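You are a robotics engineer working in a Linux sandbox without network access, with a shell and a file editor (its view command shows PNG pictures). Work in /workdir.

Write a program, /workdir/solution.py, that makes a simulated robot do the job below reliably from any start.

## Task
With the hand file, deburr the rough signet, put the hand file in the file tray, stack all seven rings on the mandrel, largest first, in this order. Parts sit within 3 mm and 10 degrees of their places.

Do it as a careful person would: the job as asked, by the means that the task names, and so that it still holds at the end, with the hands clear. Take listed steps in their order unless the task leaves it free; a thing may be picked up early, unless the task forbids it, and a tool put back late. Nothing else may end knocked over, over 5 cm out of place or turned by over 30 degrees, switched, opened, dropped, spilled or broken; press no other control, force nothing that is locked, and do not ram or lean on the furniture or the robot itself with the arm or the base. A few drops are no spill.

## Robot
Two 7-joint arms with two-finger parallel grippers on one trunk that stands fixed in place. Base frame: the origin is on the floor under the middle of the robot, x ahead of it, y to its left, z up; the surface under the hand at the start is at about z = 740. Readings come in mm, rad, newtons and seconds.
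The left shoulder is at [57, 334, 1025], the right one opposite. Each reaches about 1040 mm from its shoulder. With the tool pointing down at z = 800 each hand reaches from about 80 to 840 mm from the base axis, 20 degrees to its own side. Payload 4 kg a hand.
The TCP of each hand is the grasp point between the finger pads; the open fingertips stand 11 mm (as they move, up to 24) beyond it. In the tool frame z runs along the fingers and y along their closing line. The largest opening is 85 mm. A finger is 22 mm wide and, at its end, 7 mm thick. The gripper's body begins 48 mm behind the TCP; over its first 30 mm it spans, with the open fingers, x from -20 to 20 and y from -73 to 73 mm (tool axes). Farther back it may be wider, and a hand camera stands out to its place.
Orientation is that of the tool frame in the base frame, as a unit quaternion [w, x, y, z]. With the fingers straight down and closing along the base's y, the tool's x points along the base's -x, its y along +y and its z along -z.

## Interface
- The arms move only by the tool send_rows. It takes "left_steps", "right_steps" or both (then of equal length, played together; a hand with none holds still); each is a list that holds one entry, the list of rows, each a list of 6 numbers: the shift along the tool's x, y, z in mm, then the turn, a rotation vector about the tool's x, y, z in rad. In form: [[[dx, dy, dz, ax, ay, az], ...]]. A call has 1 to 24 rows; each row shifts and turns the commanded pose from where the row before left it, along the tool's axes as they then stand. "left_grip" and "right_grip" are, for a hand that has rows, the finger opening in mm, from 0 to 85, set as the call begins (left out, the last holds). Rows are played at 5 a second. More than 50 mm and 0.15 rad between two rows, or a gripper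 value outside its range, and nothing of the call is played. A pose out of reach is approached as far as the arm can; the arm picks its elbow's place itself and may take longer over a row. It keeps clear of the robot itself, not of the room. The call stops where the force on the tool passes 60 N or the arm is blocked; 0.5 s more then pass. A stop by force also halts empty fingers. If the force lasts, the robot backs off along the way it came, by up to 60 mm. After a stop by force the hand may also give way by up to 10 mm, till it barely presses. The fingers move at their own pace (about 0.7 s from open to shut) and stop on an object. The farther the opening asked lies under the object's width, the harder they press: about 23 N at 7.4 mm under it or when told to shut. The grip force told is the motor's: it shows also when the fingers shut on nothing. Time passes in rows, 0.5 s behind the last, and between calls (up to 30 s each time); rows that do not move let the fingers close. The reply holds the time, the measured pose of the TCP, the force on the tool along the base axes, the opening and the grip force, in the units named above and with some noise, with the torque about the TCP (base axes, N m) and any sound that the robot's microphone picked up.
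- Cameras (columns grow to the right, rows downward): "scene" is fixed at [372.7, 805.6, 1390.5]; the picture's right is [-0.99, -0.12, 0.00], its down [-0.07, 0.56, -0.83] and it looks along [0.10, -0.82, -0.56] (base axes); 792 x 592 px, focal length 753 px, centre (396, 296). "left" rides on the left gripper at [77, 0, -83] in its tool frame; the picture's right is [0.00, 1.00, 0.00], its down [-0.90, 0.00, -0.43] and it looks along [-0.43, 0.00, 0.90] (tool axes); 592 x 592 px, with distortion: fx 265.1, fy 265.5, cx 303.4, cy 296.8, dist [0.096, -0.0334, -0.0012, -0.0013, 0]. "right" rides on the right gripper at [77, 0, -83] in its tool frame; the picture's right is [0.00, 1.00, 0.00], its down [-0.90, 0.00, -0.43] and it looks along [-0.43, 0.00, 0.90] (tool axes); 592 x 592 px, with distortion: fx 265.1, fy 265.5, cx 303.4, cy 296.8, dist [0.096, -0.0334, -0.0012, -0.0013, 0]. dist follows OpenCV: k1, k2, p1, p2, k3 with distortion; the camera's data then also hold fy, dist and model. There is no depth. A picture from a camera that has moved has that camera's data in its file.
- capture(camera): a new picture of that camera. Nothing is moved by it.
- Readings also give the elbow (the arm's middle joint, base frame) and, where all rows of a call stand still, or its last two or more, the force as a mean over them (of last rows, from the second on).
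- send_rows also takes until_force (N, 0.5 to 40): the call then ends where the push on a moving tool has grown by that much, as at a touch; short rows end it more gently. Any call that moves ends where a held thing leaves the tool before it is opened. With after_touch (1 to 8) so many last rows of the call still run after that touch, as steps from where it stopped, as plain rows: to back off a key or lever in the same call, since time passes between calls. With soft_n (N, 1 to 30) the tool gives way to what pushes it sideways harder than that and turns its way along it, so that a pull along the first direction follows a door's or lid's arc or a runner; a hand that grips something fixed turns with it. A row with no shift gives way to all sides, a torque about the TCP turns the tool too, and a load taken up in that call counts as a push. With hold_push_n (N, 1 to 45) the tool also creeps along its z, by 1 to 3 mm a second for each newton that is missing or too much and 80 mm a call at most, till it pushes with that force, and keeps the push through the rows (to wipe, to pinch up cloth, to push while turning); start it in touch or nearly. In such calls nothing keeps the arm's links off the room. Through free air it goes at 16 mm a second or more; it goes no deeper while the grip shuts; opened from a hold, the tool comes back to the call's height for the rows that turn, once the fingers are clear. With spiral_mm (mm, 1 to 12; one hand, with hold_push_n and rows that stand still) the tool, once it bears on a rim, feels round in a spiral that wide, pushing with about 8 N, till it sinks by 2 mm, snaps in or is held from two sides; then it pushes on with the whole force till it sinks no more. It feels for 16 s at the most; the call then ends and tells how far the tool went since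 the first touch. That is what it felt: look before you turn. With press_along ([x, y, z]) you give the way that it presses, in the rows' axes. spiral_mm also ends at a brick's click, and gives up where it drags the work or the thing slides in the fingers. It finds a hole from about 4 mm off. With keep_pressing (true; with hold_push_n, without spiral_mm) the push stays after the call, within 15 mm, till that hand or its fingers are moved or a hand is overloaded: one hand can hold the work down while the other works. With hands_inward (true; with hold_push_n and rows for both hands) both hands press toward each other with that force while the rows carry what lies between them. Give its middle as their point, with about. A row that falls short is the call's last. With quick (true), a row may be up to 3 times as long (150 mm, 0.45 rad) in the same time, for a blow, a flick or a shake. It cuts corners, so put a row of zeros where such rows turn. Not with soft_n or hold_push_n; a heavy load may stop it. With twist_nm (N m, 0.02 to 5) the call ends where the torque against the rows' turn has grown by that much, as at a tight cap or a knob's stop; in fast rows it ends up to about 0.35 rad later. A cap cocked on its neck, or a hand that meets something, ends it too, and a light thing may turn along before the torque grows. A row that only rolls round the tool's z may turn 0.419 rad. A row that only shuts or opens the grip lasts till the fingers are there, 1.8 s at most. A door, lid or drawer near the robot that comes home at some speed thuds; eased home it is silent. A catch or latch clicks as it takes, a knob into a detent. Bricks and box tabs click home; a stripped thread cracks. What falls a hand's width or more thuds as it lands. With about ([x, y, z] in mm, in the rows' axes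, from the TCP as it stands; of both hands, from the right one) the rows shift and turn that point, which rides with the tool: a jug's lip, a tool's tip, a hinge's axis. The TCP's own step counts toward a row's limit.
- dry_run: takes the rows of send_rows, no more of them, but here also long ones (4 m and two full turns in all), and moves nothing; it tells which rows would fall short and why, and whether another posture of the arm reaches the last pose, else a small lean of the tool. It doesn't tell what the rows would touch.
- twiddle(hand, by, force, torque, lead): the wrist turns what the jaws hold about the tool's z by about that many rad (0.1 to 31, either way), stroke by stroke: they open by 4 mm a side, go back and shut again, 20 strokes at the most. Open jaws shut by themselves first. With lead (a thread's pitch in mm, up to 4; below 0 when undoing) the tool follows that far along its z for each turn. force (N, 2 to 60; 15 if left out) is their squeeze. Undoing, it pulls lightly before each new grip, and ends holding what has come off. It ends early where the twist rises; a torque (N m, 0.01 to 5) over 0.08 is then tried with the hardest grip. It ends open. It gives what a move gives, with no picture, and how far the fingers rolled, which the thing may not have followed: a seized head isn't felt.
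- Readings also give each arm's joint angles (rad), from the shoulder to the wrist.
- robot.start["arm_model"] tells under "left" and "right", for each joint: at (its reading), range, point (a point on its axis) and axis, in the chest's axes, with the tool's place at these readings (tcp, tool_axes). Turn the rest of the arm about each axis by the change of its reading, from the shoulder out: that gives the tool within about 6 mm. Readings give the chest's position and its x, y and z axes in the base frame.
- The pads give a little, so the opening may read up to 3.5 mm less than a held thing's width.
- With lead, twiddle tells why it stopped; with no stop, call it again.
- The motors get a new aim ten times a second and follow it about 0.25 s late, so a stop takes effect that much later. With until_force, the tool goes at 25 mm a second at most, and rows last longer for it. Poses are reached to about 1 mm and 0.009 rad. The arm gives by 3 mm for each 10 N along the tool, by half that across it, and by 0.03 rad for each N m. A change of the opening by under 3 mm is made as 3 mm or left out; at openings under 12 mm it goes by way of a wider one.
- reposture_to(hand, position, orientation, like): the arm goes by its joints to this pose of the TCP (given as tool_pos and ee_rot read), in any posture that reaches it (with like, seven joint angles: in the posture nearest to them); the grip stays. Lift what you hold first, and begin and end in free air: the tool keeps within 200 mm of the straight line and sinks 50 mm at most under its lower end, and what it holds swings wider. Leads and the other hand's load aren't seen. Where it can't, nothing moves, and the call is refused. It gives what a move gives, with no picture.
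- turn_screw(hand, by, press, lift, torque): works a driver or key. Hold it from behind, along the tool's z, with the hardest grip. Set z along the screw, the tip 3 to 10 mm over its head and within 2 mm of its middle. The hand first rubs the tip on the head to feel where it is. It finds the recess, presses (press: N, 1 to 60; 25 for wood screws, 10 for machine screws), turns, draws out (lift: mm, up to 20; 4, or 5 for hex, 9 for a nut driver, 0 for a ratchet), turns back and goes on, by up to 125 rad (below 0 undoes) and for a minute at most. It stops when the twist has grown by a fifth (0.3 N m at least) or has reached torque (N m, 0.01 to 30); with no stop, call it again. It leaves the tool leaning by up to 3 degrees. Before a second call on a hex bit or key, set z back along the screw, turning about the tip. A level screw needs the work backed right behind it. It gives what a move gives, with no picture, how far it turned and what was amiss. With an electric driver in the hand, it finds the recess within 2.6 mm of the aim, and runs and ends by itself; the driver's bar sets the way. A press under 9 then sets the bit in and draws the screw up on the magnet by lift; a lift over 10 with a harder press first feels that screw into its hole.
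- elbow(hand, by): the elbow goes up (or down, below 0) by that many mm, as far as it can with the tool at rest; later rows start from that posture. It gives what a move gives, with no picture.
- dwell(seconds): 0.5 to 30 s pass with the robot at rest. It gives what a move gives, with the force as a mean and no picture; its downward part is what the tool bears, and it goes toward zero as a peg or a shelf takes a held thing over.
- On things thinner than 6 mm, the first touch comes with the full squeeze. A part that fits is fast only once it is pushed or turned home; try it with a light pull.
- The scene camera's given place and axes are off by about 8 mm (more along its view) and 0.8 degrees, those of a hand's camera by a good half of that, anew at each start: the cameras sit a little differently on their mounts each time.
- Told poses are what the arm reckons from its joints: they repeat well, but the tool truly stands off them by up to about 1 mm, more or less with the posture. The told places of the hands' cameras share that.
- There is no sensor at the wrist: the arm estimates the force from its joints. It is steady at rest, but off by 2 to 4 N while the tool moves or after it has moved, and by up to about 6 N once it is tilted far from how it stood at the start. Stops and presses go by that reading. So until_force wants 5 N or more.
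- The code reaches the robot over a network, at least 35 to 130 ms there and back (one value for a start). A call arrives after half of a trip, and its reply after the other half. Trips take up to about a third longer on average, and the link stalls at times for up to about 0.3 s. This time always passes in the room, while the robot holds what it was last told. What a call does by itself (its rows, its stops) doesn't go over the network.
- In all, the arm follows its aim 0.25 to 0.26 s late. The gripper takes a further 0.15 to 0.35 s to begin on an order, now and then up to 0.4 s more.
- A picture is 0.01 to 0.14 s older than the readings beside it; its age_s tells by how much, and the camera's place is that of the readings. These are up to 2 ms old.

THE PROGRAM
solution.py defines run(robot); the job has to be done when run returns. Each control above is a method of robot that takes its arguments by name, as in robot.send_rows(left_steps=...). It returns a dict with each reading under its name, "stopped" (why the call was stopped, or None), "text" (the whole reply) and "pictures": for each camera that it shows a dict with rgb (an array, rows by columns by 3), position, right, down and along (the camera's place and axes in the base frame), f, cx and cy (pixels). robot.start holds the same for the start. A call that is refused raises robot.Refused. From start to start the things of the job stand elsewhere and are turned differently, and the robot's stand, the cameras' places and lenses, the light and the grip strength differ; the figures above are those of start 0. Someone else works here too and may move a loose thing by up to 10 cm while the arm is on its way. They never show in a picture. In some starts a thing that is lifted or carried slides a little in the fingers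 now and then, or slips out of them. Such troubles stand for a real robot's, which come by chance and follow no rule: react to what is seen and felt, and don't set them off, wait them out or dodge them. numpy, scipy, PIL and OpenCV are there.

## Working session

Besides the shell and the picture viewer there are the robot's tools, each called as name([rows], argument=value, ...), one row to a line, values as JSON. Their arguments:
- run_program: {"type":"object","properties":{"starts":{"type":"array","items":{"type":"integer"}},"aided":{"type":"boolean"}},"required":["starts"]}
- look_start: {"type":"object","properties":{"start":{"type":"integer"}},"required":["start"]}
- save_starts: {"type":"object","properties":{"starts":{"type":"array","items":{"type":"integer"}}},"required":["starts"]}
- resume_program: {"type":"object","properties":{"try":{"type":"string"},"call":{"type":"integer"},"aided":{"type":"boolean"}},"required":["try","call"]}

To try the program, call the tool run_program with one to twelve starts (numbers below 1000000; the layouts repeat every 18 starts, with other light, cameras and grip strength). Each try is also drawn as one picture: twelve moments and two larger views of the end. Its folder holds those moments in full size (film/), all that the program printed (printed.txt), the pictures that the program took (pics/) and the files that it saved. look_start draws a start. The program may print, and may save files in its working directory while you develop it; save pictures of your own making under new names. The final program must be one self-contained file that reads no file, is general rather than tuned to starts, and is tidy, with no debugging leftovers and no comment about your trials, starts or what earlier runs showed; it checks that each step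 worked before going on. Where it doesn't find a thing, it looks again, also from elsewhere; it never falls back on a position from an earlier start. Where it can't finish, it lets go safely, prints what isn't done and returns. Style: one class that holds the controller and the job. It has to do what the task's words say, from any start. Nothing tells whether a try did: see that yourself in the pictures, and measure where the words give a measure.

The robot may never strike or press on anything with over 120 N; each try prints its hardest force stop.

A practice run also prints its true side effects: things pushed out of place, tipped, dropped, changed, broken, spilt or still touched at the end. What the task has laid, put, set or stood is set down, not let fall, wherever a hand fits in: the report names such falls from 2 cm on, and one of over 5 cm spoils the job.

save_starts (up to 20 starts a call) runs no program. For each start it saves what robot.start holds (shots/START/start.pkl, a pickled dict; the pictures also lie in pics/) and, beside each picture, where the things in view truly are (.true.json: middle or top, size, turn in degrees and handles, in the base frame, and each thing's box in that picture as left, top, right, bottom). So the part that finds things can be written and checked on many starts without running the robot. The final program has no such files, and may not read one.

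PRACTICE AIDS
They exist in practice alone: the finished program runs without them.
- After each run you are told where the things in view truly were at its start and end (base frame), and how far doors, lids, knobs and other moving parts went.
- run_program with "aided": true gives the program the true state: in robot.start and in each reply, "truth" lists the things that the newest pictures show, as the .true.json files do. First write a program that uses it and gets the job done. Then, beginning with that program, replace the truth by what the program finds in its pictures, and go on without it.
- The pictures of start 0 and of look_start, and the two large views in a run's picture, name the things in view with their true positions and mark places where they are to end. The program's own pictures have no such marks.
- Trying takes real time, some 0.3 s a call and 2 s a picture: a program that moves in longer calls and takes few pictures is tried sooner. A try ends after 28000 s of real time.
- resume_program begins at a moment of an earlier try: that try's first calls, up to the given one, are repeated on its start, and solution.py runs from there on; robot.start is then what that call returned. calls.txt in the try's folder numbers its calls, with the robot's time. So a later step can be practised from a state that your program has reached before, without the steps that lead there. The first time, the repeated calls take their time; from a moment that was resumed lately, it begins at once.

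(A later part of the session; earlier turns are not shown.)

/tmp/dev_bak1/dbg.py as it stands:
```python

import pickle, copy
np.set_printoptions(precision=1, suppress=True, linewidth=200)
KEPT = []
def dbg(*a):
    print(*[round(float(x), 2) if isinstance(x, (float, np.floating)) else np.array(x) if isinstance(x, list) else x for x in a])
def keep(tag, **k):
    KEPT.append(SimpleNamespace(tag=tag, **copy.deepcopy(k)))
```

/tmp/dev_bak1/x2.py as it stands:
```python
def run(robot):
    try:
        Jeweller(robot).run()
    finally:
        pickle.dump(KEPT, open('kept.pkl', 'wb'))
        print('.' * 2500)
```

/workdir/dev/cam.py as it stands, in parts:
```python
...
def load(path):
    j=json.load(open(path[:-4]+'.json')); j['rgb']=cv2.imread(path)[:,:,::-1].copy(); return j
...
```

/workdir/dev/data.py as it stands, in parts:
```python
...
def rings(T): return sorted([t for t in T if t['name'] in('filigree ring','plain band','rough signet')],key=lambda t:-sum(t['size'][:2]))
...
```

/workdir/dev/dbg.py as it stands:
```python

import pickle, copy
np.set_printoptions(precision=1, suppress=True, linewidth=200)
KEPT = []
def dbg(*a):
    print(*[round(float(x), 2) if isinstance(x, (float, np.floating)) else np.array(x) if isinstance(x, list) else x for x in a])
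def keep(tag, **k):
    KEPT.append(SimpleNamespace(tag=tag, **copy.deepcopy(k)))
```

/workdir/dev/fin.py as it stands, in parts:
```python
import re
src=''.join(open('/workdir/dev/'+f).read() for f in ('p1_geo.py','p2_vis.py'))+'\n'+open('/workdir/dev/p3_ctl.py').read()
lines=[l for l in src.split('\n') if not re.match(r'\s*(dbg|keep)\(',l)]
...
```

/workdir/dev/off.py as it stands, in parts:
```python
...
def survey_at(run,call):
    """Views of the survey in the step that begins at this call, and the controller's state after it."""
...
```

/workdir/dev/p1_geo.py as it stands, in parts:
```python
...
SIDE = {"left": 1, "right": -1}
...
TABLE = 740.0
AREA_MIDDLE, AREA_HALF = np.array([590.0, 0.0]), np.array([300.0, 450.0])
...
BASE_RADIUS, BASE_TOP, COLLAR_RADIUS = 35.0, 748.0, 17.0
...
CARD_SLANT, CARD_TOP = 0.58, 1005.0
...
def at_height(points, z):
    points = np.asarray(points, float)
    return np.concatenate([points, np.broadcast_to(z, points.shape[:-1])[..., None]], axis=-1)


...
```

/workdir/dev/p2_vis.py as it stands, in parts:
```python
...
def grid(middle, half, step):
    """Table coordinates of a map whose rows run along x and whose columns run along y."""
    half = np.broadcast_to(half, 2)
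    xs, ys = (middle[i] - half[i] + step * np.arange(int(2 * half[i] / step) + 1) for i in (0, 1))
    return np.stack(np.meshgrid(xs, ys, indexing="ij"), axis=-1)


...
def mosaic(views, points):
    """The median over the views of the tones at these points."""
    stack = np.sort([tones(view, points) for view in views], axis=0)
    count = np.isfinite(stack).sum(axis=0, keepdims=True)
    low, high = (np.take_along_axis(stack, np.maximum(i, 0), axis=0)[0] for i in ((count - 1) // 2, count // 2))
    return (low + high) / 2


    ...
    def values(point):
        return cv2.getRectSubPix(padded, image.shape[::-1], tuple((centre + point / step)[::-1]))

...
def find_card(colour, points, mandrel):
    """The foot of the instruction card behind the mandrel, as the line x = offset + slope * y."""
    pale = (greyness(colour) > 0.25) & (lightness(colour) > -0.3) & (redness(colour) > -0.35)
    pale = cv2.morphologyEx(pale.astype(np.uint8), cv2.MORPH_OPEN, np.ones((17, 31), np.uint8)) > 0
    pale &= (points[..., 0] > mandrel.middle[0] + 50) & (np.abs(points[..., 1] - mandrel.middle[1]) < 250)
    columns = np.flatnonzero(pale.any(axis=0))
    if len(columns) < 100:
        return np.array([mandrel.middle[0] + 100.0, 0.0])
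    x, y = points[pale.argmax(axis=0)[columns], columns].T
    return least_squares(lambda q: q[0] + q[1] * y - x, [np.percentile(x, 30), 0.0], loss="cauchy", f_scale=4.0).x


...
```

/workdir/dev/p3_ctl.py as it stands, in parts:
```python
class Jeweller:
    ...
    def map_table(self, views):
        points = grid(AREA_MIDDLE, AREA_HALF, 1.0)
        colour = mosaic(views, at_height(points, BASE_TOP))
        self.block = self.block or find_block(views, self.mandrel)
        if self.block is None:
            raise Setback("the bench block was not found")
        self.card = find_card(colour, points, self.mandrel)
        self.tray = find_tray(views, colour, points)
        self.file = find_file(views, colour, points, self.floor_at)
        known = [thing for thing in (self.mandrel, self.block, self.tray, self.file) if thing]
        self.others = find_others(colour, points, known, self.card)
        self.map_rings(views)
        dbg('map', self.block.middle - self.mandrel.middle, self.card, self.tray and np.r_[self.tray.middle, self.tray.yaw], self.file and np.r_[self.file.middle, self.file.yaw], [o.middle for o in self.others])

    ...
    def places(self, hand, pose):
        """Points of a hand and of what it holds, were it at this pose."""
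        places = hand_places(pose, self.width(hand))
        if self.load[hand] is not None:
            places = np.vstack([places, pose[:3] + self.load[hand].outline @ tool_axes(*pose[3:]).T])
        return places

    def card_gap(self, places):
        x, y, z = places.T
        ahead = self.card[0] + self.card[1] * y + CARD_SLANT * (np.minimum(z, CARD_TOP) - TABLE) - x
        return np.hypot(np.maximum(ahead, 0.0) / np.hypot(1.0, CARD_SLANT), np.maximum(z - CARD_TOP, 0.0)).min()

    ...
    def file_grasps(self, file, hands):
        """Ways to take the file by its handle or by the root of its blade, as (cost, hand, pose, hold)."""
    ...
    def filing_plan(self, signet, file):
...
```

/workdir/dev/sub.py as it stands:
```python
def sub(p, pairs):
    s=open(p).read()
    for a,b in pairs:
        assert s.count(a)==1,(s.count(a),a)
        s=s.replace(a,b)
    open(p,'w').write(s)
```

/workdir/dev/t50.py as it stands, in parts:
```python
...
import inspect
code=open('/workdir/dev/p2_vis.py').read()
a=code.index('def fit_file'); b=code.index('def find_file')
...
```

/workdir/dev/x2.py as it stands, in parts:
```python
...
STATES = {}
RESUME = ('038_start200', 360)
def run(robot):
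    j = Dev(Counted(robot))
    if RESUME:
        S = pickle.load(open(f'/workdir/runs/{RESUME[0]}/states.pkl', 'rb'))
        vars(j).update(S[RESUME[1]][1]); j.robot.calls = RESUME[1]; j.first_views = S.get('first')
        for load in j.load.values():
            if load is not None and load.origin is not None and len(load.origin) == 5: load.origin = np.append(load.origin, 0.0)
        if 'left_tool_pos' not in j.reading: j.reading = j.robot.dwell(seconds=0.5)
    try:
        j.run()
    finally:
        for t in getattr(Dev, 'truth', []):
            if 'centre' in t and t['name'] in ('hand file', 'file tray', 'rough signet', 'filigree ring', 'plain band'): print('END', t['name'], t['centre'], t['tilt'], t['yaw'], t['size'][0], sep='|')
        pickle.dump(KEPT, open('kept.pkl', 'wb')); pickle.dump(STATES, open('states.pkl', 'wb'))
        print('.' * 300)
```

```bash
cd /workdir && cat dev/off.py && cat dev/plan_test.py && ls runs | tail -30 && grep -n "^map\|Setback\|nudge\|-- call" runs/040_start200/printed.txt | head -60
```

```text
import json,glob,sys,time,pickle
from PIL import Image
exec(''.join(open('/workdir/dev/'+f).read() for f in ('p1_geo.py','p2_vis.py','dbg.py','p3_ctl.py')))
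np.set_printoptions(precision=2,suppress=True,linewidth=200)
def load_views(run,hand,first=0,n=9):
    out=[]
    for f in sorted(glob.glob(f'/workdir/runs/{run}/pics/*_{hand}.png'))[1:][first:first+n]:
        p=json.load(open(f[:-4]+'.json')); p['rgb']=np.array(Image.open(f).convert('RGB')); out.append(make_view(p))
    return out
def prep(V):
    m,a=calibrate(V); w=np.nanmedian(mosaic(V, at_height(grid([560, 40], 130, 4), TABLE)), axis=(0, 1))
    for v in V: v.wood=w
    return m,a
def survey_at(run,call):
    """Views of the survey in the step that begins at this call, and the controller's state after it."""
    S=pickle.load(open(f'/workdir/runs/{run}/states.pkl','rb')); later=[c for c in S if c!="first" and c>call]; end=min(later) if later else 10**6
    j=Jeweller(SimpleNamespace(start={})); vars(j).update(S[end if later else call][1]); V=[]
    caps=[int(l.split()[0]) for l in open(f'/workdir/runs/{run}/calls.txt') if 'capture' in l]
    for n,f in zip(caps,sorted(glob.glob(f'/workdir/runs/{run}/pics/*.png'),key=lambda f:int(f.split('/')[-1].split('_')[0]))[3:]):
        hand=f[:-4].split('_')[-1]
        if call<n<=end:
            p=json.load(open(f[:-4]+'.json')); p['rgb']=np.array(Image.open(f).convert('RGB')); v=make_view(p,j.offset[hand]); remount(v,j.mount[hand]); v.wood=j.wood[hand]; V.append(v)
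    return j,V
import json,glob,sys,time
src=''.join(open('/workdir/dev/'+f).read() for f in ('p1_geo.py','p2_vis.py','dbg.py','p3_ctl.py')); exec(src)
def world(n,rng=None):
    T={}
    for f in glob.glob(f'/workdir/shots/{n}/pics/*.true.json'):
        for t in json.load(open(f))['things']:
            if 'centre' in t: T[(t['name'],tuple(t['centre']))]=t
    T=list(T.values()); get=lambda s:[t for t in T if t['name']==s]
    j=Jeweller(SimpleNamespace(start={})); 
    M=np.array(get('brooch case')[0]['centre'][:2])+[115,-305]
    j.mandrel=solid(M,BASE_TOP,radius=35); j.block=solid(M-[101,0],BLOCK_TOP,BLOCK_HALF)
    t=get('file tray')[0]; j.tray=solid(t['centre'][:2],TRAY_TOP,TRAY_HALF,t['yaw'])
    t=get('hand file')[0]; j.file=lying_file(t['centre'][:2],TABLE,t['yaw'])
    R=sorted([t for t in T if t['name'] in('filigree ring','plain band','rough signet')],key=lambda t:-sum(t['size'][:2]))
    j.rings={k:ring_at(k,t['centre'][:2],TABLE,t['yaw']*(k==2)) for k,t in enumerate(R)}
    j.card=np.array([max(M[0]+110,max(r.middle[0] for r in j.rings.values())+35,j.file.middle[0]+abs(101*toward(j.file.yaw)[0])+15),0]); j.others=[solid(M+[-15,305],770,radius=34),solid(M+[-115,305],770,radius=34)]
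    return j
def mock(j,log):
    def pick_ring(ring,hand,pose):
        p=in_tool(pose,np.append(ring.middle,ring.floor)); j.load[hand]=SimpleNamespace(size=ring.size,point=p,outline=p[None],turn=ring.yaw-pose[3],lean=pose[4]); del j.rings[ring.size]
        log.append(f'{hand[0].upper()}{ring.size}({pose[3]:.0f}/{pose[4]:.0f})'); return ring
    def set_down(hand,pose): j.load[hand]=None; log.append(f'>{pose[3]:.0f}'+('B' if pose[2]>777 else 'T'))
    def thread(hand,h): j.load[hand]=None; log.append(f'>M{h:.0f}'); j.stacked+=1
    def pick_file(hand,pose,hold): j.load[hand]=hold; j.file=None; j.laid=False; log.append(f'{hand[0].upper()}F({pose[3]:.0f}/{pose[4]:.0f},{hold.along:.0f},{hold.back})')
    def file_signet(s): j.strokes=99; j.burr='gone'; j.load['left']=None; j.rings[2]=s; log.append(f'lane{s.yaw:.0f},{s.middle[0]-j.block.middle[0]:.0f}')
    j.pick_ring,j.set_down,j.thread,j.pick_file,j.file_signet=pick_ring,set_down,thread,pick_file,file_signet
    j.park=j.travel=j.carry=lambda *a,**k:None
    def look(): j.file=lying_file(j.tray.middle,TRAY_FLOOR,j.tray.yaw); log.append('tray')
    j.look_into_tray=look
    for _ in range(30):
        if not j.undone(): return
        j.mapped=True; j.step()
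    raise Setback('loop')
if __name__=='__main__':
    dbg=lambda *a:None
    for n in map(int,sys.argv[1:] or range(18)):
        j=world(n); log=[]; t=time.time()
        try: mock(j,log)
        except Setback as e: log.append('FAIL '+str(e))
        print(n,j.mandrel.middle,f'{time.time()-t:.0f}s',*log)
034_start11
034_start4
034_start9
035_start0
035_start16
035_start2
035_start5
035_start7
035_start8
036_start0
037_start100
037_start103
037_start104
037_start107
037_start108
037_start109
037_start111
037_start114
038_start200
038_start202
038_start203
038_start205
038_start206
038_start207
038_start209
038_start210
038_start213
038_start214
039_start1
040_start200
1:-- call 360 t 549.6
4:map [-101.    1.] [744.6   0.1] [ 380.2 -111.1   89.9] [ 529.7 -252.7  111.6] [[571. 216.]
6:-- call 412 t 617.8
10:-- call 425 t 644.8
15:-- call 437 t 669.8
18:map [-101.    1.] [744.8   0.1] [ 380.3 -111.2   90. ] [ 612.4 -276.1  -93.6] [[571. 215.]
20:-- call 485 t 729.2
24:Setback: the right hand was stopped: stopped in row 5 (right hand): the held thing left the tool; the commanded pose is now the measured one.
25:-- call 493 t 745.8
28:map [-101.    1.] [745.2   0.1] [ 380.4 -111.1   90. ] [ 702.  -295.1  -97.9] [[570. 217.]
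30:-- call 541 t 803.4
31:nudge right [ 651.5 -380.5  765.7    0.    50.     0. ] [ 681.5 -380.5  765.7    0.    50.     0. ]
32:-- call 546 t 822.3
34:map [-101.    1.] [744.9   0.1] [ 380.4 -111.    90. ] [ 706.6 -294.5  -90.3] [[571. 216.]
36:-- call 595 t 886.3
37:nudge right [ 696.  -180.   765.7    0.    50.     0. ] [ 690.8 -209.5  765.7    0.    50.     0. ]
38:-- call 600 t 904.8
40:map [-101.    1.] [744.9   0.1] [ 380.2 -111.2   90. ] [ 707.6 -321.7  -92.9] [[571. 216.]
42:-- call 649 t 970.1
43:Setback: a thing lies where no hand can get at it.
44:-- call 649 t 970.1
46:map [-101.    1.] [744.9   0.1] [ 380.4 -111.1   90. ] [ 707.6 -321.6  -92.9] [[571. 218.]
48:-- call 695 t 1037.7
49:Setback: a thing lies where no hand can get at it.
50:-- call 695 t 1037.7
52:map [-101.    1.] [744.8   0.1] [ 380.3 -111.2   90. ] [ 707.5 -322.   -92.9] [[572. 217.]
54:-- call 741 t 1103.3
55:Setback: a thing lies where no hand can get at it.
56:-- call 741 t 1103.3
58:map [-101.    1.] [744.6   0.1] [ 380.3 -111.2   90. ] [ 707.8 -321.6  -92.9] [[572. 217.]
60:-- call 788 t 1170.8
61:Setback: a thing lies where no hand can get at it.
62:-- call 788 t 1170.8
64:map [-101.    1.] [745.1   0.1] [ 380.4 -111.2   90. ] [ 707.7 -321.8  -92.8] [[572. 216.]
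66:-- call 834 t 1237.2
67:Setback: a thing lies where no hand can get at it.
68:-- call 834 t 1237.2
70:map [-101.    1.] [745.1   0.1] [ 380.4 -111.1   90. ] [ 707.7 -321.9  -92.9] [[571. 218.]
72:-- call 880 t 1304.5
73:Setback: a thing lies where no hand can get at it.
74:-- call 880 t 1304.5
76:map [-101.    1.] [744.9   0.1] [ 380.4 -111.1   90. ] [ 707.6 -321.7  -92.9] [[571. 218.]
78:-- call 927 t 1374.0
79:Setback: a thing lies where no hand can get at it.
80:-- call 927 t 1374.0
82:map [-101.    1.] [744.8   0.1] [ 380.3 -111.1   90. ] [ 707.5 -322.1  -92.9] [[572. 218.]
```

```bash
cd /workdir && python - <<'E'
import json,glob
for n in range(18):
    T={}
    for f in glob.glob(f'shots/{n}/pics/*.true.json'):
        for t in json.load(open(f))['things']:
            T[(t['name'],tuple(t.get('centre',t.get('top',[0]))))]=t
    if n==0: print([k[0] for k in T])
    M=[t['centre'] for t in T.values() if t['name']=='brooch case'][0]
    print(n,(M[0]+115,M[1]-305),[ {k:v for k,v in t.items() if k not in('box','handles')} for t in T.values() if 'leaf' in t['name'] or 'card' in t['name']])
E
cat > dev/t58.py <<'E'
exec(open('/workdir/dev/off.py').read())
j,V=survey_at('040_start200',600)
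points = grid(AREA_MIDDLE, AREA_HALF, 1.0)
colour = mosaic(V, at_height(points, BASE_TOP))
img=np.clip(np.exp(np.nan_to_num(colour)+j.wood['left'])-6,0,255).astype(np.uint8)
print(j.card,j.mandrel.middle,len(V))
for y in range(-450,450,5):
    x=j.card[0]+j.card[1]*y
    img[int(x-290),y+450]=[255,0,0]
Image.fromarray(img[::-1,::-1]).resize((1350,900)).save('pics/card.png')
E
python dev/t58.py
```

```text
['hand file', 'rough signet', 'file tray', 'filigree ring', 'filigree ring', 'filigree ring', 'plain band', 'filigree ring', 'filigree ring', 'brooch case', 'file tray', 'casket lid', 'tin', 'teal box lid flap']
0 (585.0, 60.0) []
1 (585.0, -40.0) []
2 (585.0, -90.0) []
3 (685.0, -40.0) []
4 (585.0, -40.0) []
5 (585.0, -90.0) []
6 (585.0, -40.0) []
7 (585.0, 10.0) []
8 (635.0, -140.0) []
9 (685.0, 60.0) []
10 (635.0, -40.0) []
11 (635.0, -140.0) []
12 (585.0, -40.0) []
13 (635.0, -90.0) []
14 (585.0, -90.0) []
15 (635.0, 110.0) []
16 (585.0, -40.0) []
17 (635.0, -90.0) []
[744.88   0.1 ] [585.45 -91.16] 18
```

View /workdir/pics/card.png

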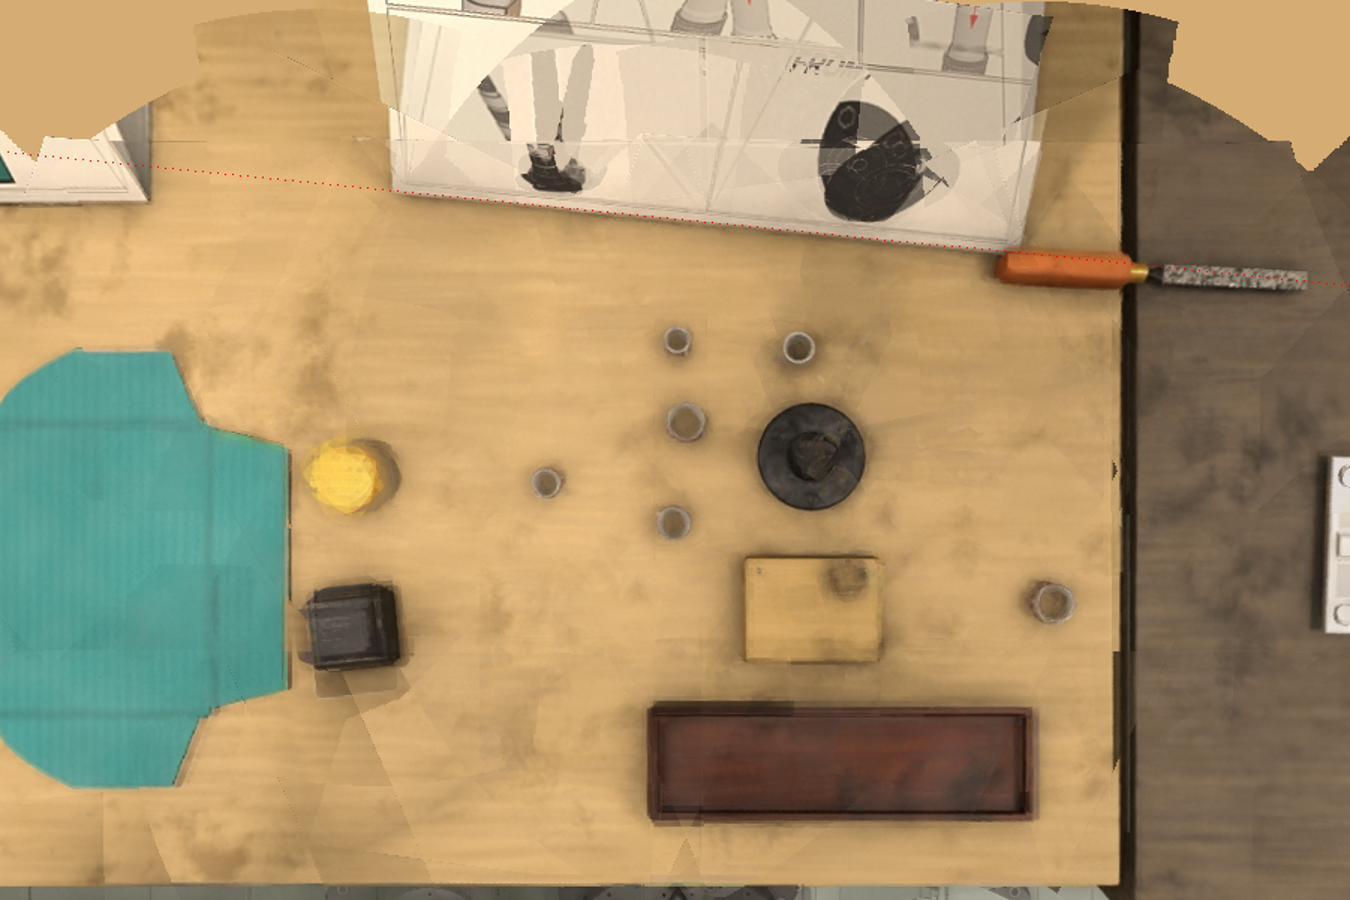

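```bash
cd /workdir && python - <<'E'
exec(open('dev/sub.py').read())
sub('dev/p2_vis.py',[
('''    """The foot of the instruction card behind the mandrel, as the line x = offset + slope * y."""''',
 '''    """The foot of the instruction card behind the mandrel: the line x = offset + slope * y, and its right end."""'''),
('''        return np.array([mandrel.middle[0] + 100.0, 0.0])
''','''        return mandrel.middle[0] + 100.0, 0.0, -np.inf
'''),
('''    return least_squares(lambda q: q[0] + q[1] * y - x, [np.percentile(x, 30), 0.0], loss="cauchy", f_scale=4.0).x
''','''    line = least_squares(lambda q: q[0] + q[1] * y - x, [np.percentile(x, 30), 0.0], loss="cauchy", f_scale=4.0).x
    return *line, y.min()
'''),
])
sub('dev/p3_ctl.py',[
('''        x, y, z = places.T
        ahead = self.card[0] + self.card[1] * y + CARD_SLANT * (np.minimum(z, CARD_TOP) - TABLE) - x
''','''        """The least distance from these points to the card; beside it there is a little more room."""
        (x, y, z), (offset, slope, end) = places.T, self.card
        foot = offset + slope * y + np.clip(end - y, 0.0, 40.0)
        ahead = foot + CARD_SLANT * (np.minimum(z, CARD_TOP) - TABLE) - x
'''),
("dbg('map', self.block.middle - self.mandrel.middle, self.card,","dbg('map', self.block.middle - self.mandrel.middle, np.array(self.card) * [1, 100, 1],"),
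])
sub('dev/plan_test.py',[("+15),0]);","+15),0,-np.inf]);")])
sub('dev/x2.py',[("        if 'left_tool_pos' not in j.reading","        if len(j.card) == 2: j.card = (*j.card, -np.inf)\n        if 'left_tool_pos' not in j.reading"),
("('038_start200', 360)","('040_start200', 493)")])
E
cat > dev/t59.py <<'E'
exec(open('/workdir/dev/off.py').read())
import os
points = grid(AREA_MIDDLE, AREA_HALF, 1.0)
for run in sorted(os.listdir('runs')):
    if run[:3] in ('037','038'):
        j,V=survey_at(run,0)
        colour = mosaic(V, at_height(points, BASE_TOP))
        c=np.array(find_card(colour,points,j.mandrel))
        print(run,len(V),c,'foot at mandrel',round(c[0]+c[1]*j.mandrel.middle[1]-j.mandrel.middle[0]),'end',round(c[2]-j.mandrel.middle[1]))
j,V=survey_at('040_start200',493)
colour = mosaic(V, at_height(points, BASE_TOP)); j.card=find_card(colour,points,j.mandrel); print(j.card,j.file.middle)
for g in j.file_grasps(j.file,SIDE): print(g[0],g[1],g[2],g[3].along)
print(j.filing_plan(j.rings[2],j.file))
E
python dev/t59.py
```

```text
037_start100 18 [ 812.28    0.03 -179.  ] foot at mandrel 176 end -138
037_start103 18 [ 796.12   -0.07 -286.  ] foot at mandrel 168 end -195
037_start104 18 [ 732.37   -0.01 -235.  ] foot at mandrel 148 end -146
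037_start107 18 [ 773.      0.16 -146.  ] foot at mandrel 125 end -55
037_start108 18 [ 745.83    0.04 -133.  ] foot at mandrel 163 end -192
037_start109 18 [ 695.93    0.06 -150.  ] foot at mandrel 108 end -111
037_start111 18 [ 828.49   -0.02 -231.  ] foot at mandrel 143 end -191
037_start114 18 [ 777.36    0.03 -224.  ] foot at mandrel 192 end -185
038_start200 18 [ 744.8    0.1 -246. ] foot at mandrel 150 end -155
038_start202 18 [ 734.56   -0.05 -168.  ] foot at mandrel 153 end -128
038_start203 18 [ 775.44   -0.04 -249.  ] foot at mandrel 194 end -158
038_start205 18 [ 758.7     0.03 -181.  ] foot at mandrel 174 end -191
038_start206 18 [ 781.01   -0.17 -247.  ] foot at mandrel 169 end -107
038_start207 18 [ 849.96    0.04 -114.  ] foot at mandrel 168 end -174
038_start209 18 [ 800.63   -0.07 -234.  ] foot at mandrel 176 end -95
038_start210 18 [ 765.16    0.02 -207.  ] foot at mandrel 178 end -165
038_start213 18 [816.22  -0.09 -40.  ] foot at mandrel 171 end -151
038_start214 18 [ 746.04   -0.02 -171.  ] foot at mandrel 163 end -130
(np.float64(744.7128693321229), np.float64(0.09912710000530293), np.float64(-241.0)) [ 702.04 -295.07]
12.884178203622003 right [ 702.07 -294.84  767.56  -97.93   12.      0.  ] 3.0
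12.40967949344571 right [ 701.35 -300.02  765.8   -97.93    0.      0.  ] 3.0
9.867661267793002 right [ 701.9  -296.06  765.8    82.07    0.      0.  ] 3.0
9.644829968103565 right [ 700.67 -304.85  768.11   82.07   20.      0.  ] 3.0
20.44197367735668 right [ 700.82 -303.81  768.2   -97.93   25.      0.  ] 18.0
19.75518296121248 right [ 700.   -309.7   767.56  -97.93   12.      0.  ] 18.0
19.32239324977422 right [ 699.28 -314.88  765.8   -97.93    0.      0.  ] 18.0
16.825514849940216 right [ 699.83 -310.92  765.8    82.07    0.      0.  ] 18.0
16.650751938122283 right [ 698.6  -319.71  768.11   82.07   20.      0.  ] 18.0
None
```

```bash
cd /workdir && cat > dev/t60.py <<'E'
exec(open('/workdir/dev/off.py').read())
points = grid(AREA_MIDDLE, AREA_HALF, 1.0); out=[]
for run in ('037_start107','038_start209','038_start206','037_start109'):
    j,V=survey_at(run,0)
    colour = mosaic(V, at_height(points, BASE_TOP))
    img=np.clip(np.exp(np.nan_to_num(colour)+j.wood['left'])-6,0,255).astype(np.uint8)
    c=find_card(colour,points,j.mandrel)
    for y in range(int(c[2]),450,2):
        img[min(int(c[0]+c[1]*y-290),600),y+450]=[255,0,0]
    out.append(img[::-1,::-1][:330])
Image.fromarray(np.vstack(out)).save('pics/card2.png')
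E
python dev/t60.py
```

```text
(no output)
```

View /workdir/pics/card2.png

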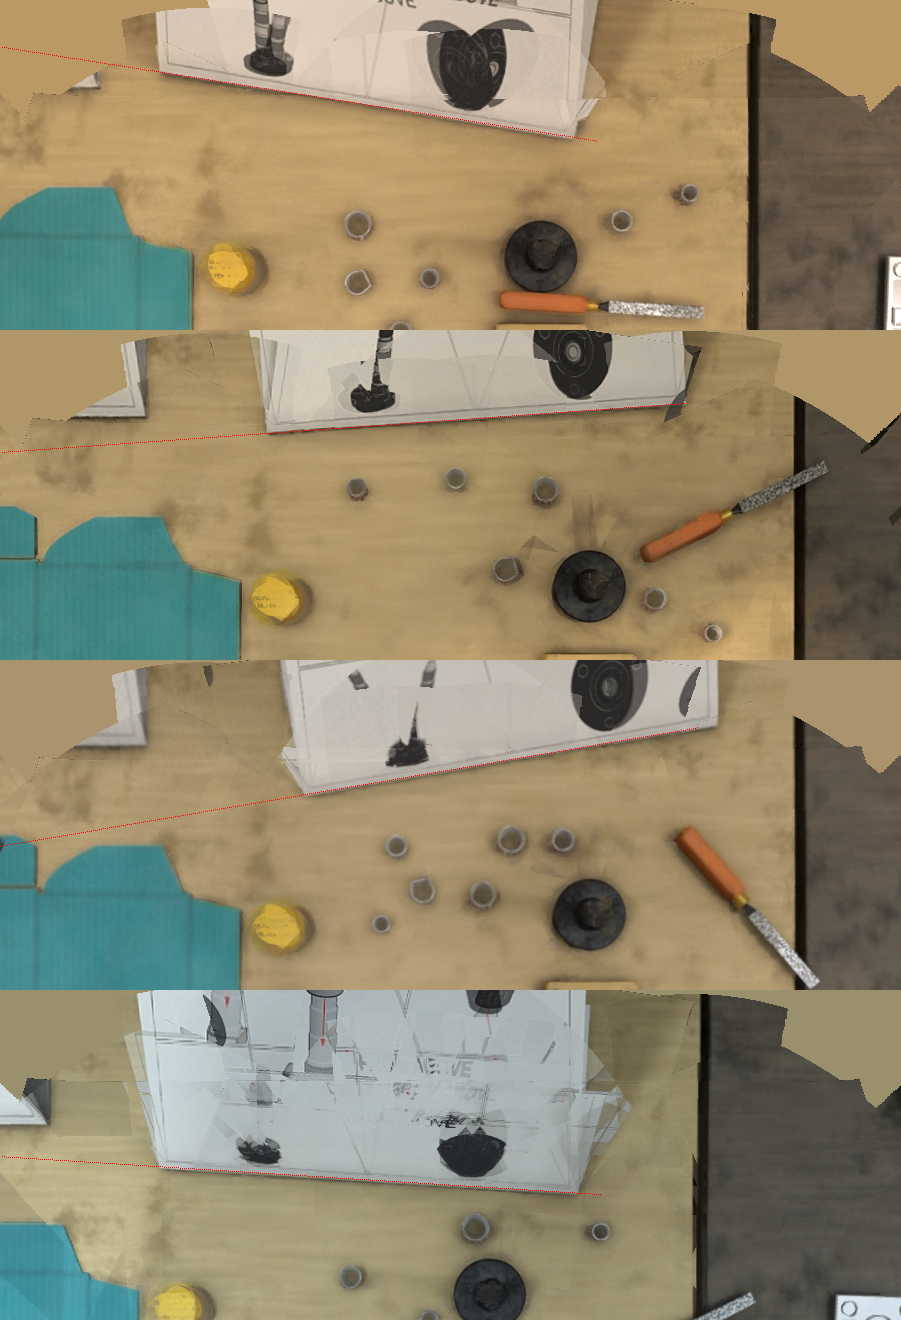

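```bash
cd /workdir && python - <<'E'
exec(open('dev/sub.py').read())
sub('dev/p2_vis.py',[("    return *line, y.min()\n","    return *line, y.min() - 15.0\n")])
E
sh dev/mk.sh x2.py; cat dev/mk.sh; python - <<'E'
import pickle
S=pickle.load(open('/workdir/runs/040_start200/states.pkl','rb')); print([c for c in S])
E
sed -n 130,136p runs/040_start200/calls.txt | cut -c1-150; head -3 runs/040_start200/calls.txt | cut -c1-150
```

```text
cd /workdir/dev; cat p1_geo.py p2_vis.py dbg.py p3_ctl.py $1 > ../solution.py; python -m pyflakes ../solution.py 2>/dev/null; python -m py_compile ../solution.py
['first', 360, 412, 425, 437, 485, 493, 541, 546, 595, 600, 649, 695, 741, 788, 834, 880, 927]
130 200.0 s send_rows
131 201.2 s send_rows
132 201.2 s capture
133 202.7 s send_rows
134 203.7 s send_rows
135 205.4 s send_rows
136 206.8 s send_rows
1 2.5 s send_rows
2 4.9 s send_rows
3 11.9 s reposture_to
```

resume_program(try="040_start200", call=493, aided=true)

```text
start 200: the program ran to its end; ended at 1245 s after 322 calls; force stops 0; side effects: none; picture: runs/041_start200/film.png
truly, at the start (base frame, mm): hand file middle [537.0, -173.0, 748.0], turned -164.0 degrees; rough signet middle [350.0, 134.0, 745.0], turned 168.0 degrees; file tray top [380.0, -110.0, 744.0], turned -90.0 degrees; filigree ring middle [487.0, -252.0, 745.0], turned 13.0 degrees; filigree ring middle [608.0, -6.0, 745.0], turned 64.0 degrees; filigree ring middle [541.0, 2.0, 745.0], turned -121.0 degrees; plain band middle [657.0, -82.0, 745.0], turned -32.0 degrees; filigree ring middle [567.0, 86.0, 745.0], turned -30.0 degrees; filigree ring middle [663.0, -1.0, 745.0], turned 43.0 degrees; brooch case middle [470.0, 215.0, 754.0], turned -84.0 degrees; tin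 middle [570.0, 215.0, 752.0], turned -90.0 degrees; teal box lid flap middle [510.0, 289.0, 741.0], turned to 0.0 degrees (shut 90.0, open 0.0); file tray middle [380.0, -110.0, 747.0], turned -90.0 degrees; casket lid middle [525.0, -475.0, 756.0], turned -2.0 degrees; teal box right lid wing middle [391.0, 387.0, 741.0], turned to 0.0 degrees (shut 90.0, open 0.0); teal box lid middle [510.0, 390.0, 741.0], turned to 0.0 degrees (shut 90.0, open 0.0)
truly, at the end (base frame, mm): hand file middle [381.0, -110.0, 752.0], turned -90.0 degrees; rough signet middle [585.0, -91.0, 796.0], turned -90.0 degrees; file tray top [380.0, -110.0, 744.0], turned -90.0 degrees; filigree ring middle [585.0, -90.0, 767.0], turned -1.0 degrees; filigree ring middle [585.0, -90.0, 782.0], turned 55.0 degrees; filigree ring middle [585.0, -90.0, 810.0], turned -124.0 degrees; plain band middle [585.0, -90.0, 824.0], turned -49.0 degrees; filigree ring middle [585.0, -90.0, 838.0], turned -33.0 degrees; filigree ring middle [585.0, -90.0, 852.0], turned 28.0 degrees; casket lid middle [525.0, -475.0, 756.0], turned -2.0 degrees; velvet liner middle [520.0, -588.0, 754.0], turned 1.0 degrees; teal box lid flap middle [510.0, 289.0, 741.0], turned to 0.0 degrees (shut 90.0, open 0.0); brooch case middle [470.0, 215.0, 754.0], turned -84.0 degrees; tin middle [570.0, 215.0, 752.0], turned -90.0 degrees; silver casket middle [513.0, -740.0, 772.0], turned -90.0 degrees
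truly, parts that move: teal box lid flap turns from 90 (shut) to 0 (open) degrees: 0 at the start, 0 to 0 on the way, 0 at the end; teal box right lid wing turns from 90 (shut) to 0 (open) degrees: 0 at the start, 0 to 0 on the way, 0 at the end; teal box lid turns from 90 (shut) to 0 (open) degrees: 0 at the start, 0 to 0 on the way, 0 at the end; teal box left lid wing turns from 90 (shut) to 0 (open) degrees: 0 at the start, 0 to 0 on the way, 0 at the end; teal box back wall turns from 90 (shut) to 0 (open) degrees: -0 at the start, -0 to -0 on the way, -0 at the end; teal box left back ear turns from 90 (shut) to 0 (open) degrees: 0 at the start, 0 to 0 on the way, 0 at the end
 -0. ] [ 0.1 -0.8] -2.21 [ 1.   0.9  0.4  1.5  0.3  1.  -2.1]
 grip 23.2 -0.3 21.8 [ 0.2 -0.4  0.1 -0.2 -0.2  0.1]
   SIGNET [585. -93. 880.] 1 -90.0
 inhand 23.2 0.63 [-3.  -0.4] base 0.5 [-0.2  0. ] [-0.5  1.1 -1.3  1.5  0.7  1.   0.8]
 seat True 0.8 [0.1 0.2] [ 1.6 -0.5  0. ] 23.2
-- call 750 t 1142.2
stack 3 left [539.6   8.  767.9 -80.   33.    0. ] -75.0
 seen [1.  1.  0.1 0. ] [-0.2 -0.1] 0.0 [-0.2  1.  -0.8  1.7  0.5  0.4  0.7]
 grip 22.8 0.44 21.7 [-0.8 -0.2  0.2 -0.   0.  -0.3]
 inhand 22.8 0.53 [-0.6  0.8] base 0.52 [ 0.1 -1.2] [ 0.   0.9 -0.9  1.4  0.4  0.6  0.5]
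 seat True 0.11 [0.  0.3] [0.8 0.  1.9] 22.4
-- call 765 t 1168.0
stack 4 right [657.4 -89.8 767.9  90.   33.    0. ] 75.0
 seen [1.  0.5 0.1] [ 0.2 -0. ] 0.0 [-0.4  1.3 -1.3  1.2  0.8  1.   1. ]
 grip 20.7 -0.4 21.6 [ 0.4  1.  -0.2 -0.1 -0.1  0.1]
 inhand 20.7 0.54 [0. 0.] base 0.58 [-0.1 -0.2] [-0.5  1.  -1.2  1.6  0.7  0.7  0.5]
 seat True 0.5 [-0.2  0.4] [ 0.7 -0.1  0.6] 20.3
-- call 780 t 1192.7
stack 5 right [566.3  78.3 767.9  80.   33.    0. ] 75.0
 seen [1.  0.9] [ 0.1 -0.3] 0.0 [-0.   1.1 -1.   1.5  0.9  0.5  0.3]
 grip 19.6 0.22 21.6 [ 0.6 -0.2  0.1 -0.  -0.   0.1]
 inhand 19.6 0.5 [ 0.3 -1. ] base 0.6 [-0.1 -0.2] [-0.5  1.  -1.3  1.6  0.7  0.7  0.5]
 seat True 0.8 [-0.7  0. ] [ 2.7  0.2 -0.6] 19.6
-- call 794 t 1212.3
stack 6 left [659.1   4.7 767.9 -60.   33.    0. ] -75.0
 seen [1.] [ 0.3 -0.2] 0.0 [-0.   1.  -0.7  1.5  0.5  0.4  0.4]
 grip 17.7 -0.34 22.1 [-0.1 -0.5  1.3 -0.2  0.3 -0. ]
 inhand 17.7 0.47 [-0.6 -0.9] base 0.5 [-0.1 -0.5] [ 0.   0.9 -0.9  1.4  0.4  0.6  0.5]
 seat True 0.3 [-0.1  1.1] [-0.9  2.3  2.7] 17.7
-- call 809 t 1236.5
 stowed (array([0.1, 0.6]), np.float64(179.72903432859857))
The job is done.
END|hand file|[381.0, -110.0, 752.0]|0|-90.0|203.0
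END|rough signet|[585.0, -91.0, 796.0]|1|-90.0|24.0
END|filigree ring|[585.0, -90.0, 767.0]|0|-1.0|27.0
END|filigree ring|[585.0, -90.0, 782.0]|1|55.0|26.0
END|filigree ring|[585.0, -90.0, 810.0]|1|-124.0|23.0
END|plain band|[585.0, -90.0, 824.0]|1|-49.0|21.0
END|filigree ring|[585.0, -90.0, 838.0]|1|-33.0|20.0
END|filigree ring|[585.0, -90.0, 852.0]|1|28.0|18.0
END|file tray|[380.0, -110.0, 747.0]|0|-90.0|254.0
............................................................................................................................................................................................................................................................................................................
```

```bash
cd /workdir && sed -i "s/^RESUME = .*/RESUME = None/" dev/x2.py && cat dev/fin.py && python dev/fin.py && python dev/plan_test.py | cut -c1-60 && grep -n "dbg\|keep(\|open(\|truth" solution.py; wc solution.py; tail -30 solution.py; python - <<'E'
import ast,collections
src=open('/workdir/solution.py').read(); t=ast.parse(src)
names=collections.Counter()
for n in ast.walk(t):
    if isinstance(n,ast.Name) and isinstance(n.ctx,ast.Load): names[n.id]+=1
    if isinstance(n,ast.Attribute) and isinstance(n.ctx,ast.Load): names[n.attr]+=1
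for n in ast.walk(t):
    if isinstance(n,(ast.FunctionDef,ast.ClassDef)) and not names[n.name]: print('unused def',n.name)
    if isinstance(n,ast.Name) and isinstance(n.ctx,ast.Store) and not names[n.id] and n.id!='_': print('unused',n.id,n.lineno)
    if isinstance(n,ast.Attribute) and isinstance(n.ctx,ast.Store) and not names[n.attr]: print('unused attr',n.attr,n.lineno)
    if isinstance(n,(ast.Import,ast.ImportFrom)):
        for a in n.names:
            if not names[a.asname or a.name]: print('unused import',a.name)
for f in ast.walk(t):
    if isinstance(f,ast.FunctionDef):
        st={n.id for n in ast.walk(f) if isinstance(n,ast.Name) and isinstance(n.ctx,ast.Store)}|{a.arg for a in f.args.args}
        ld={n.id for n in ast.walk(f) if isinstance(n,ast.Name) and isinstance(n.ctx,ast.Load)}
        for s in st-ld-{'_','self'}: print('local',f.name,s)
E
```

```text
import re
src=''.join(open('/workdir/dev/'+f).read() for f in ('p1_geo.py','p2_vis.py'))+'\n'+open('/workdir/dev/p3_ctl.py').read()
lines=[l for l in src.split('\n') if not re.match(r'\s*(dbg|keep)\(',l)]
out='\n'.join(lines).rstrip('\n')+'\n\n\ndef run(robot):\n    Jeweller(robot).run()\n'
out=re.sub(r'\n{4,}','\n\n\n',out)
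assert 'dbg' not in out and 'keep(' not in out
open('/workdir/solution.py','w').write(out); compile(out,'s','exec')
for i,l in enumerate(out.split('\n'),1):
    if len(l)>120: print(i,len(l),l)
print(len(out.split('\n')),'lines')
1580 lines
0 [585.  60.] 3s R2(29/12) >90B RF(42/0,-42,180) L2(-90/55) 
1 [585. -40.] 4s L2(-51/0) >-180B RF(-63/12,-42,0) L2(-90/55
2 [585. -90.] 4s R2(168/0) >108B RF(16/20,-42,180) >16T RF(1
3 [685. -40.] 4s R2(3/22) >99B RF(59/25,-42,0) L2(-81/55) la
4 [585. -40.] 3s R2(52/12) >90B RF(-7/12,-42,0) L2(-90/55) l
5 [585. -90.] 4s L2(-4/22) >9B RF(93/0,-42,180) L2(-81/55) l
6 [585. -40.] 3s L2(2/12) >-180B RF(-64/12,-42,0) L2(-90/55)
7 [585.  10.] 4s R2(66/0) >90B RF(1/0,-42,180) L2(-90/55) la
8 [ 635. -140.] 3s R2(14/33) >90B RF(41/0,-42,180) L2(-90/55
9 [685.  60.] 4s L2(-40/22) >-90B RF(-31/0,-42,180) L2(-90/5
10 [635. -40.] 4s R2(120/12) >0B RF(-3/12,-42,0) L2(-90/55) 
11 [ 635. -140.] 3s R2(-73/0) >90B RF(-64/12,-42,0) L2(-90/5
12 [585. -40.] 4s L2(-126/12) >18B RF(-16/12,-42,0) L2(-72/5
13 [635. -90.] 3s L2(-14/33) >-99B RF(2/0,-42,180) L2(-99/55
14 [585. -90.] 4s R2(45/12) >99B RF(-50/12,-42,0) L2(-81/55)
15 [635. 110.] 4s L2(-69/22) >27B RF(43/25,-42,0) L2(-63/55)
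16 [585. -40.] 5s L0(-80/22) >-80T L2(-113/12) >9B RF(87/25,
17 [635. -90.] 5s L2(-154/12) >0B RF(86/20,3,180) >86T RF(86
 1579  9446 82586 solution.py
        elif not self.filed():
            self.deburr()
        elif not self.stowed:
            self.stow_file()
        else:
            self.stack_ring()
            self.stowed = self.stacked < len(RIM_RADII)

    def attempt(self, action, *arguments):
        """Runs an action. After a setback, nothing on the table is taken to be where it was."""
        try:
            action(*arguments)
        except (Setback, self.robot.Refused, ValueError) as setback:
            print(f"Setback: {setback}.")
            self.mapped, self.retries = False, self.retries + 1

    def run(self):
        progress, idle = None, 0
        while not (self.stacked == len(RIM_RADII) and self.stowed) and idle < self.PATIENCE:
            if progress != (self.strokes, self.stacked):
                progress, idle, self.retries = (self.strokes, self.stacked), 0, 0
            idle += 1
            self.attempt(self.step)
        for action, hand in itertools.product((self.free_hand, self.park), SIDE):
            self.attempt(action, hand)
        print("Not done: " + "; ".join(self.undone()) + "." if self.undone() else "The job is done.")


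def run(robot):
    Jeweller(robot).run()
unused def __init__
```

```bash
cd /workdir && cp solution.py dev/final_v2.py
```

```text
(no output)
```

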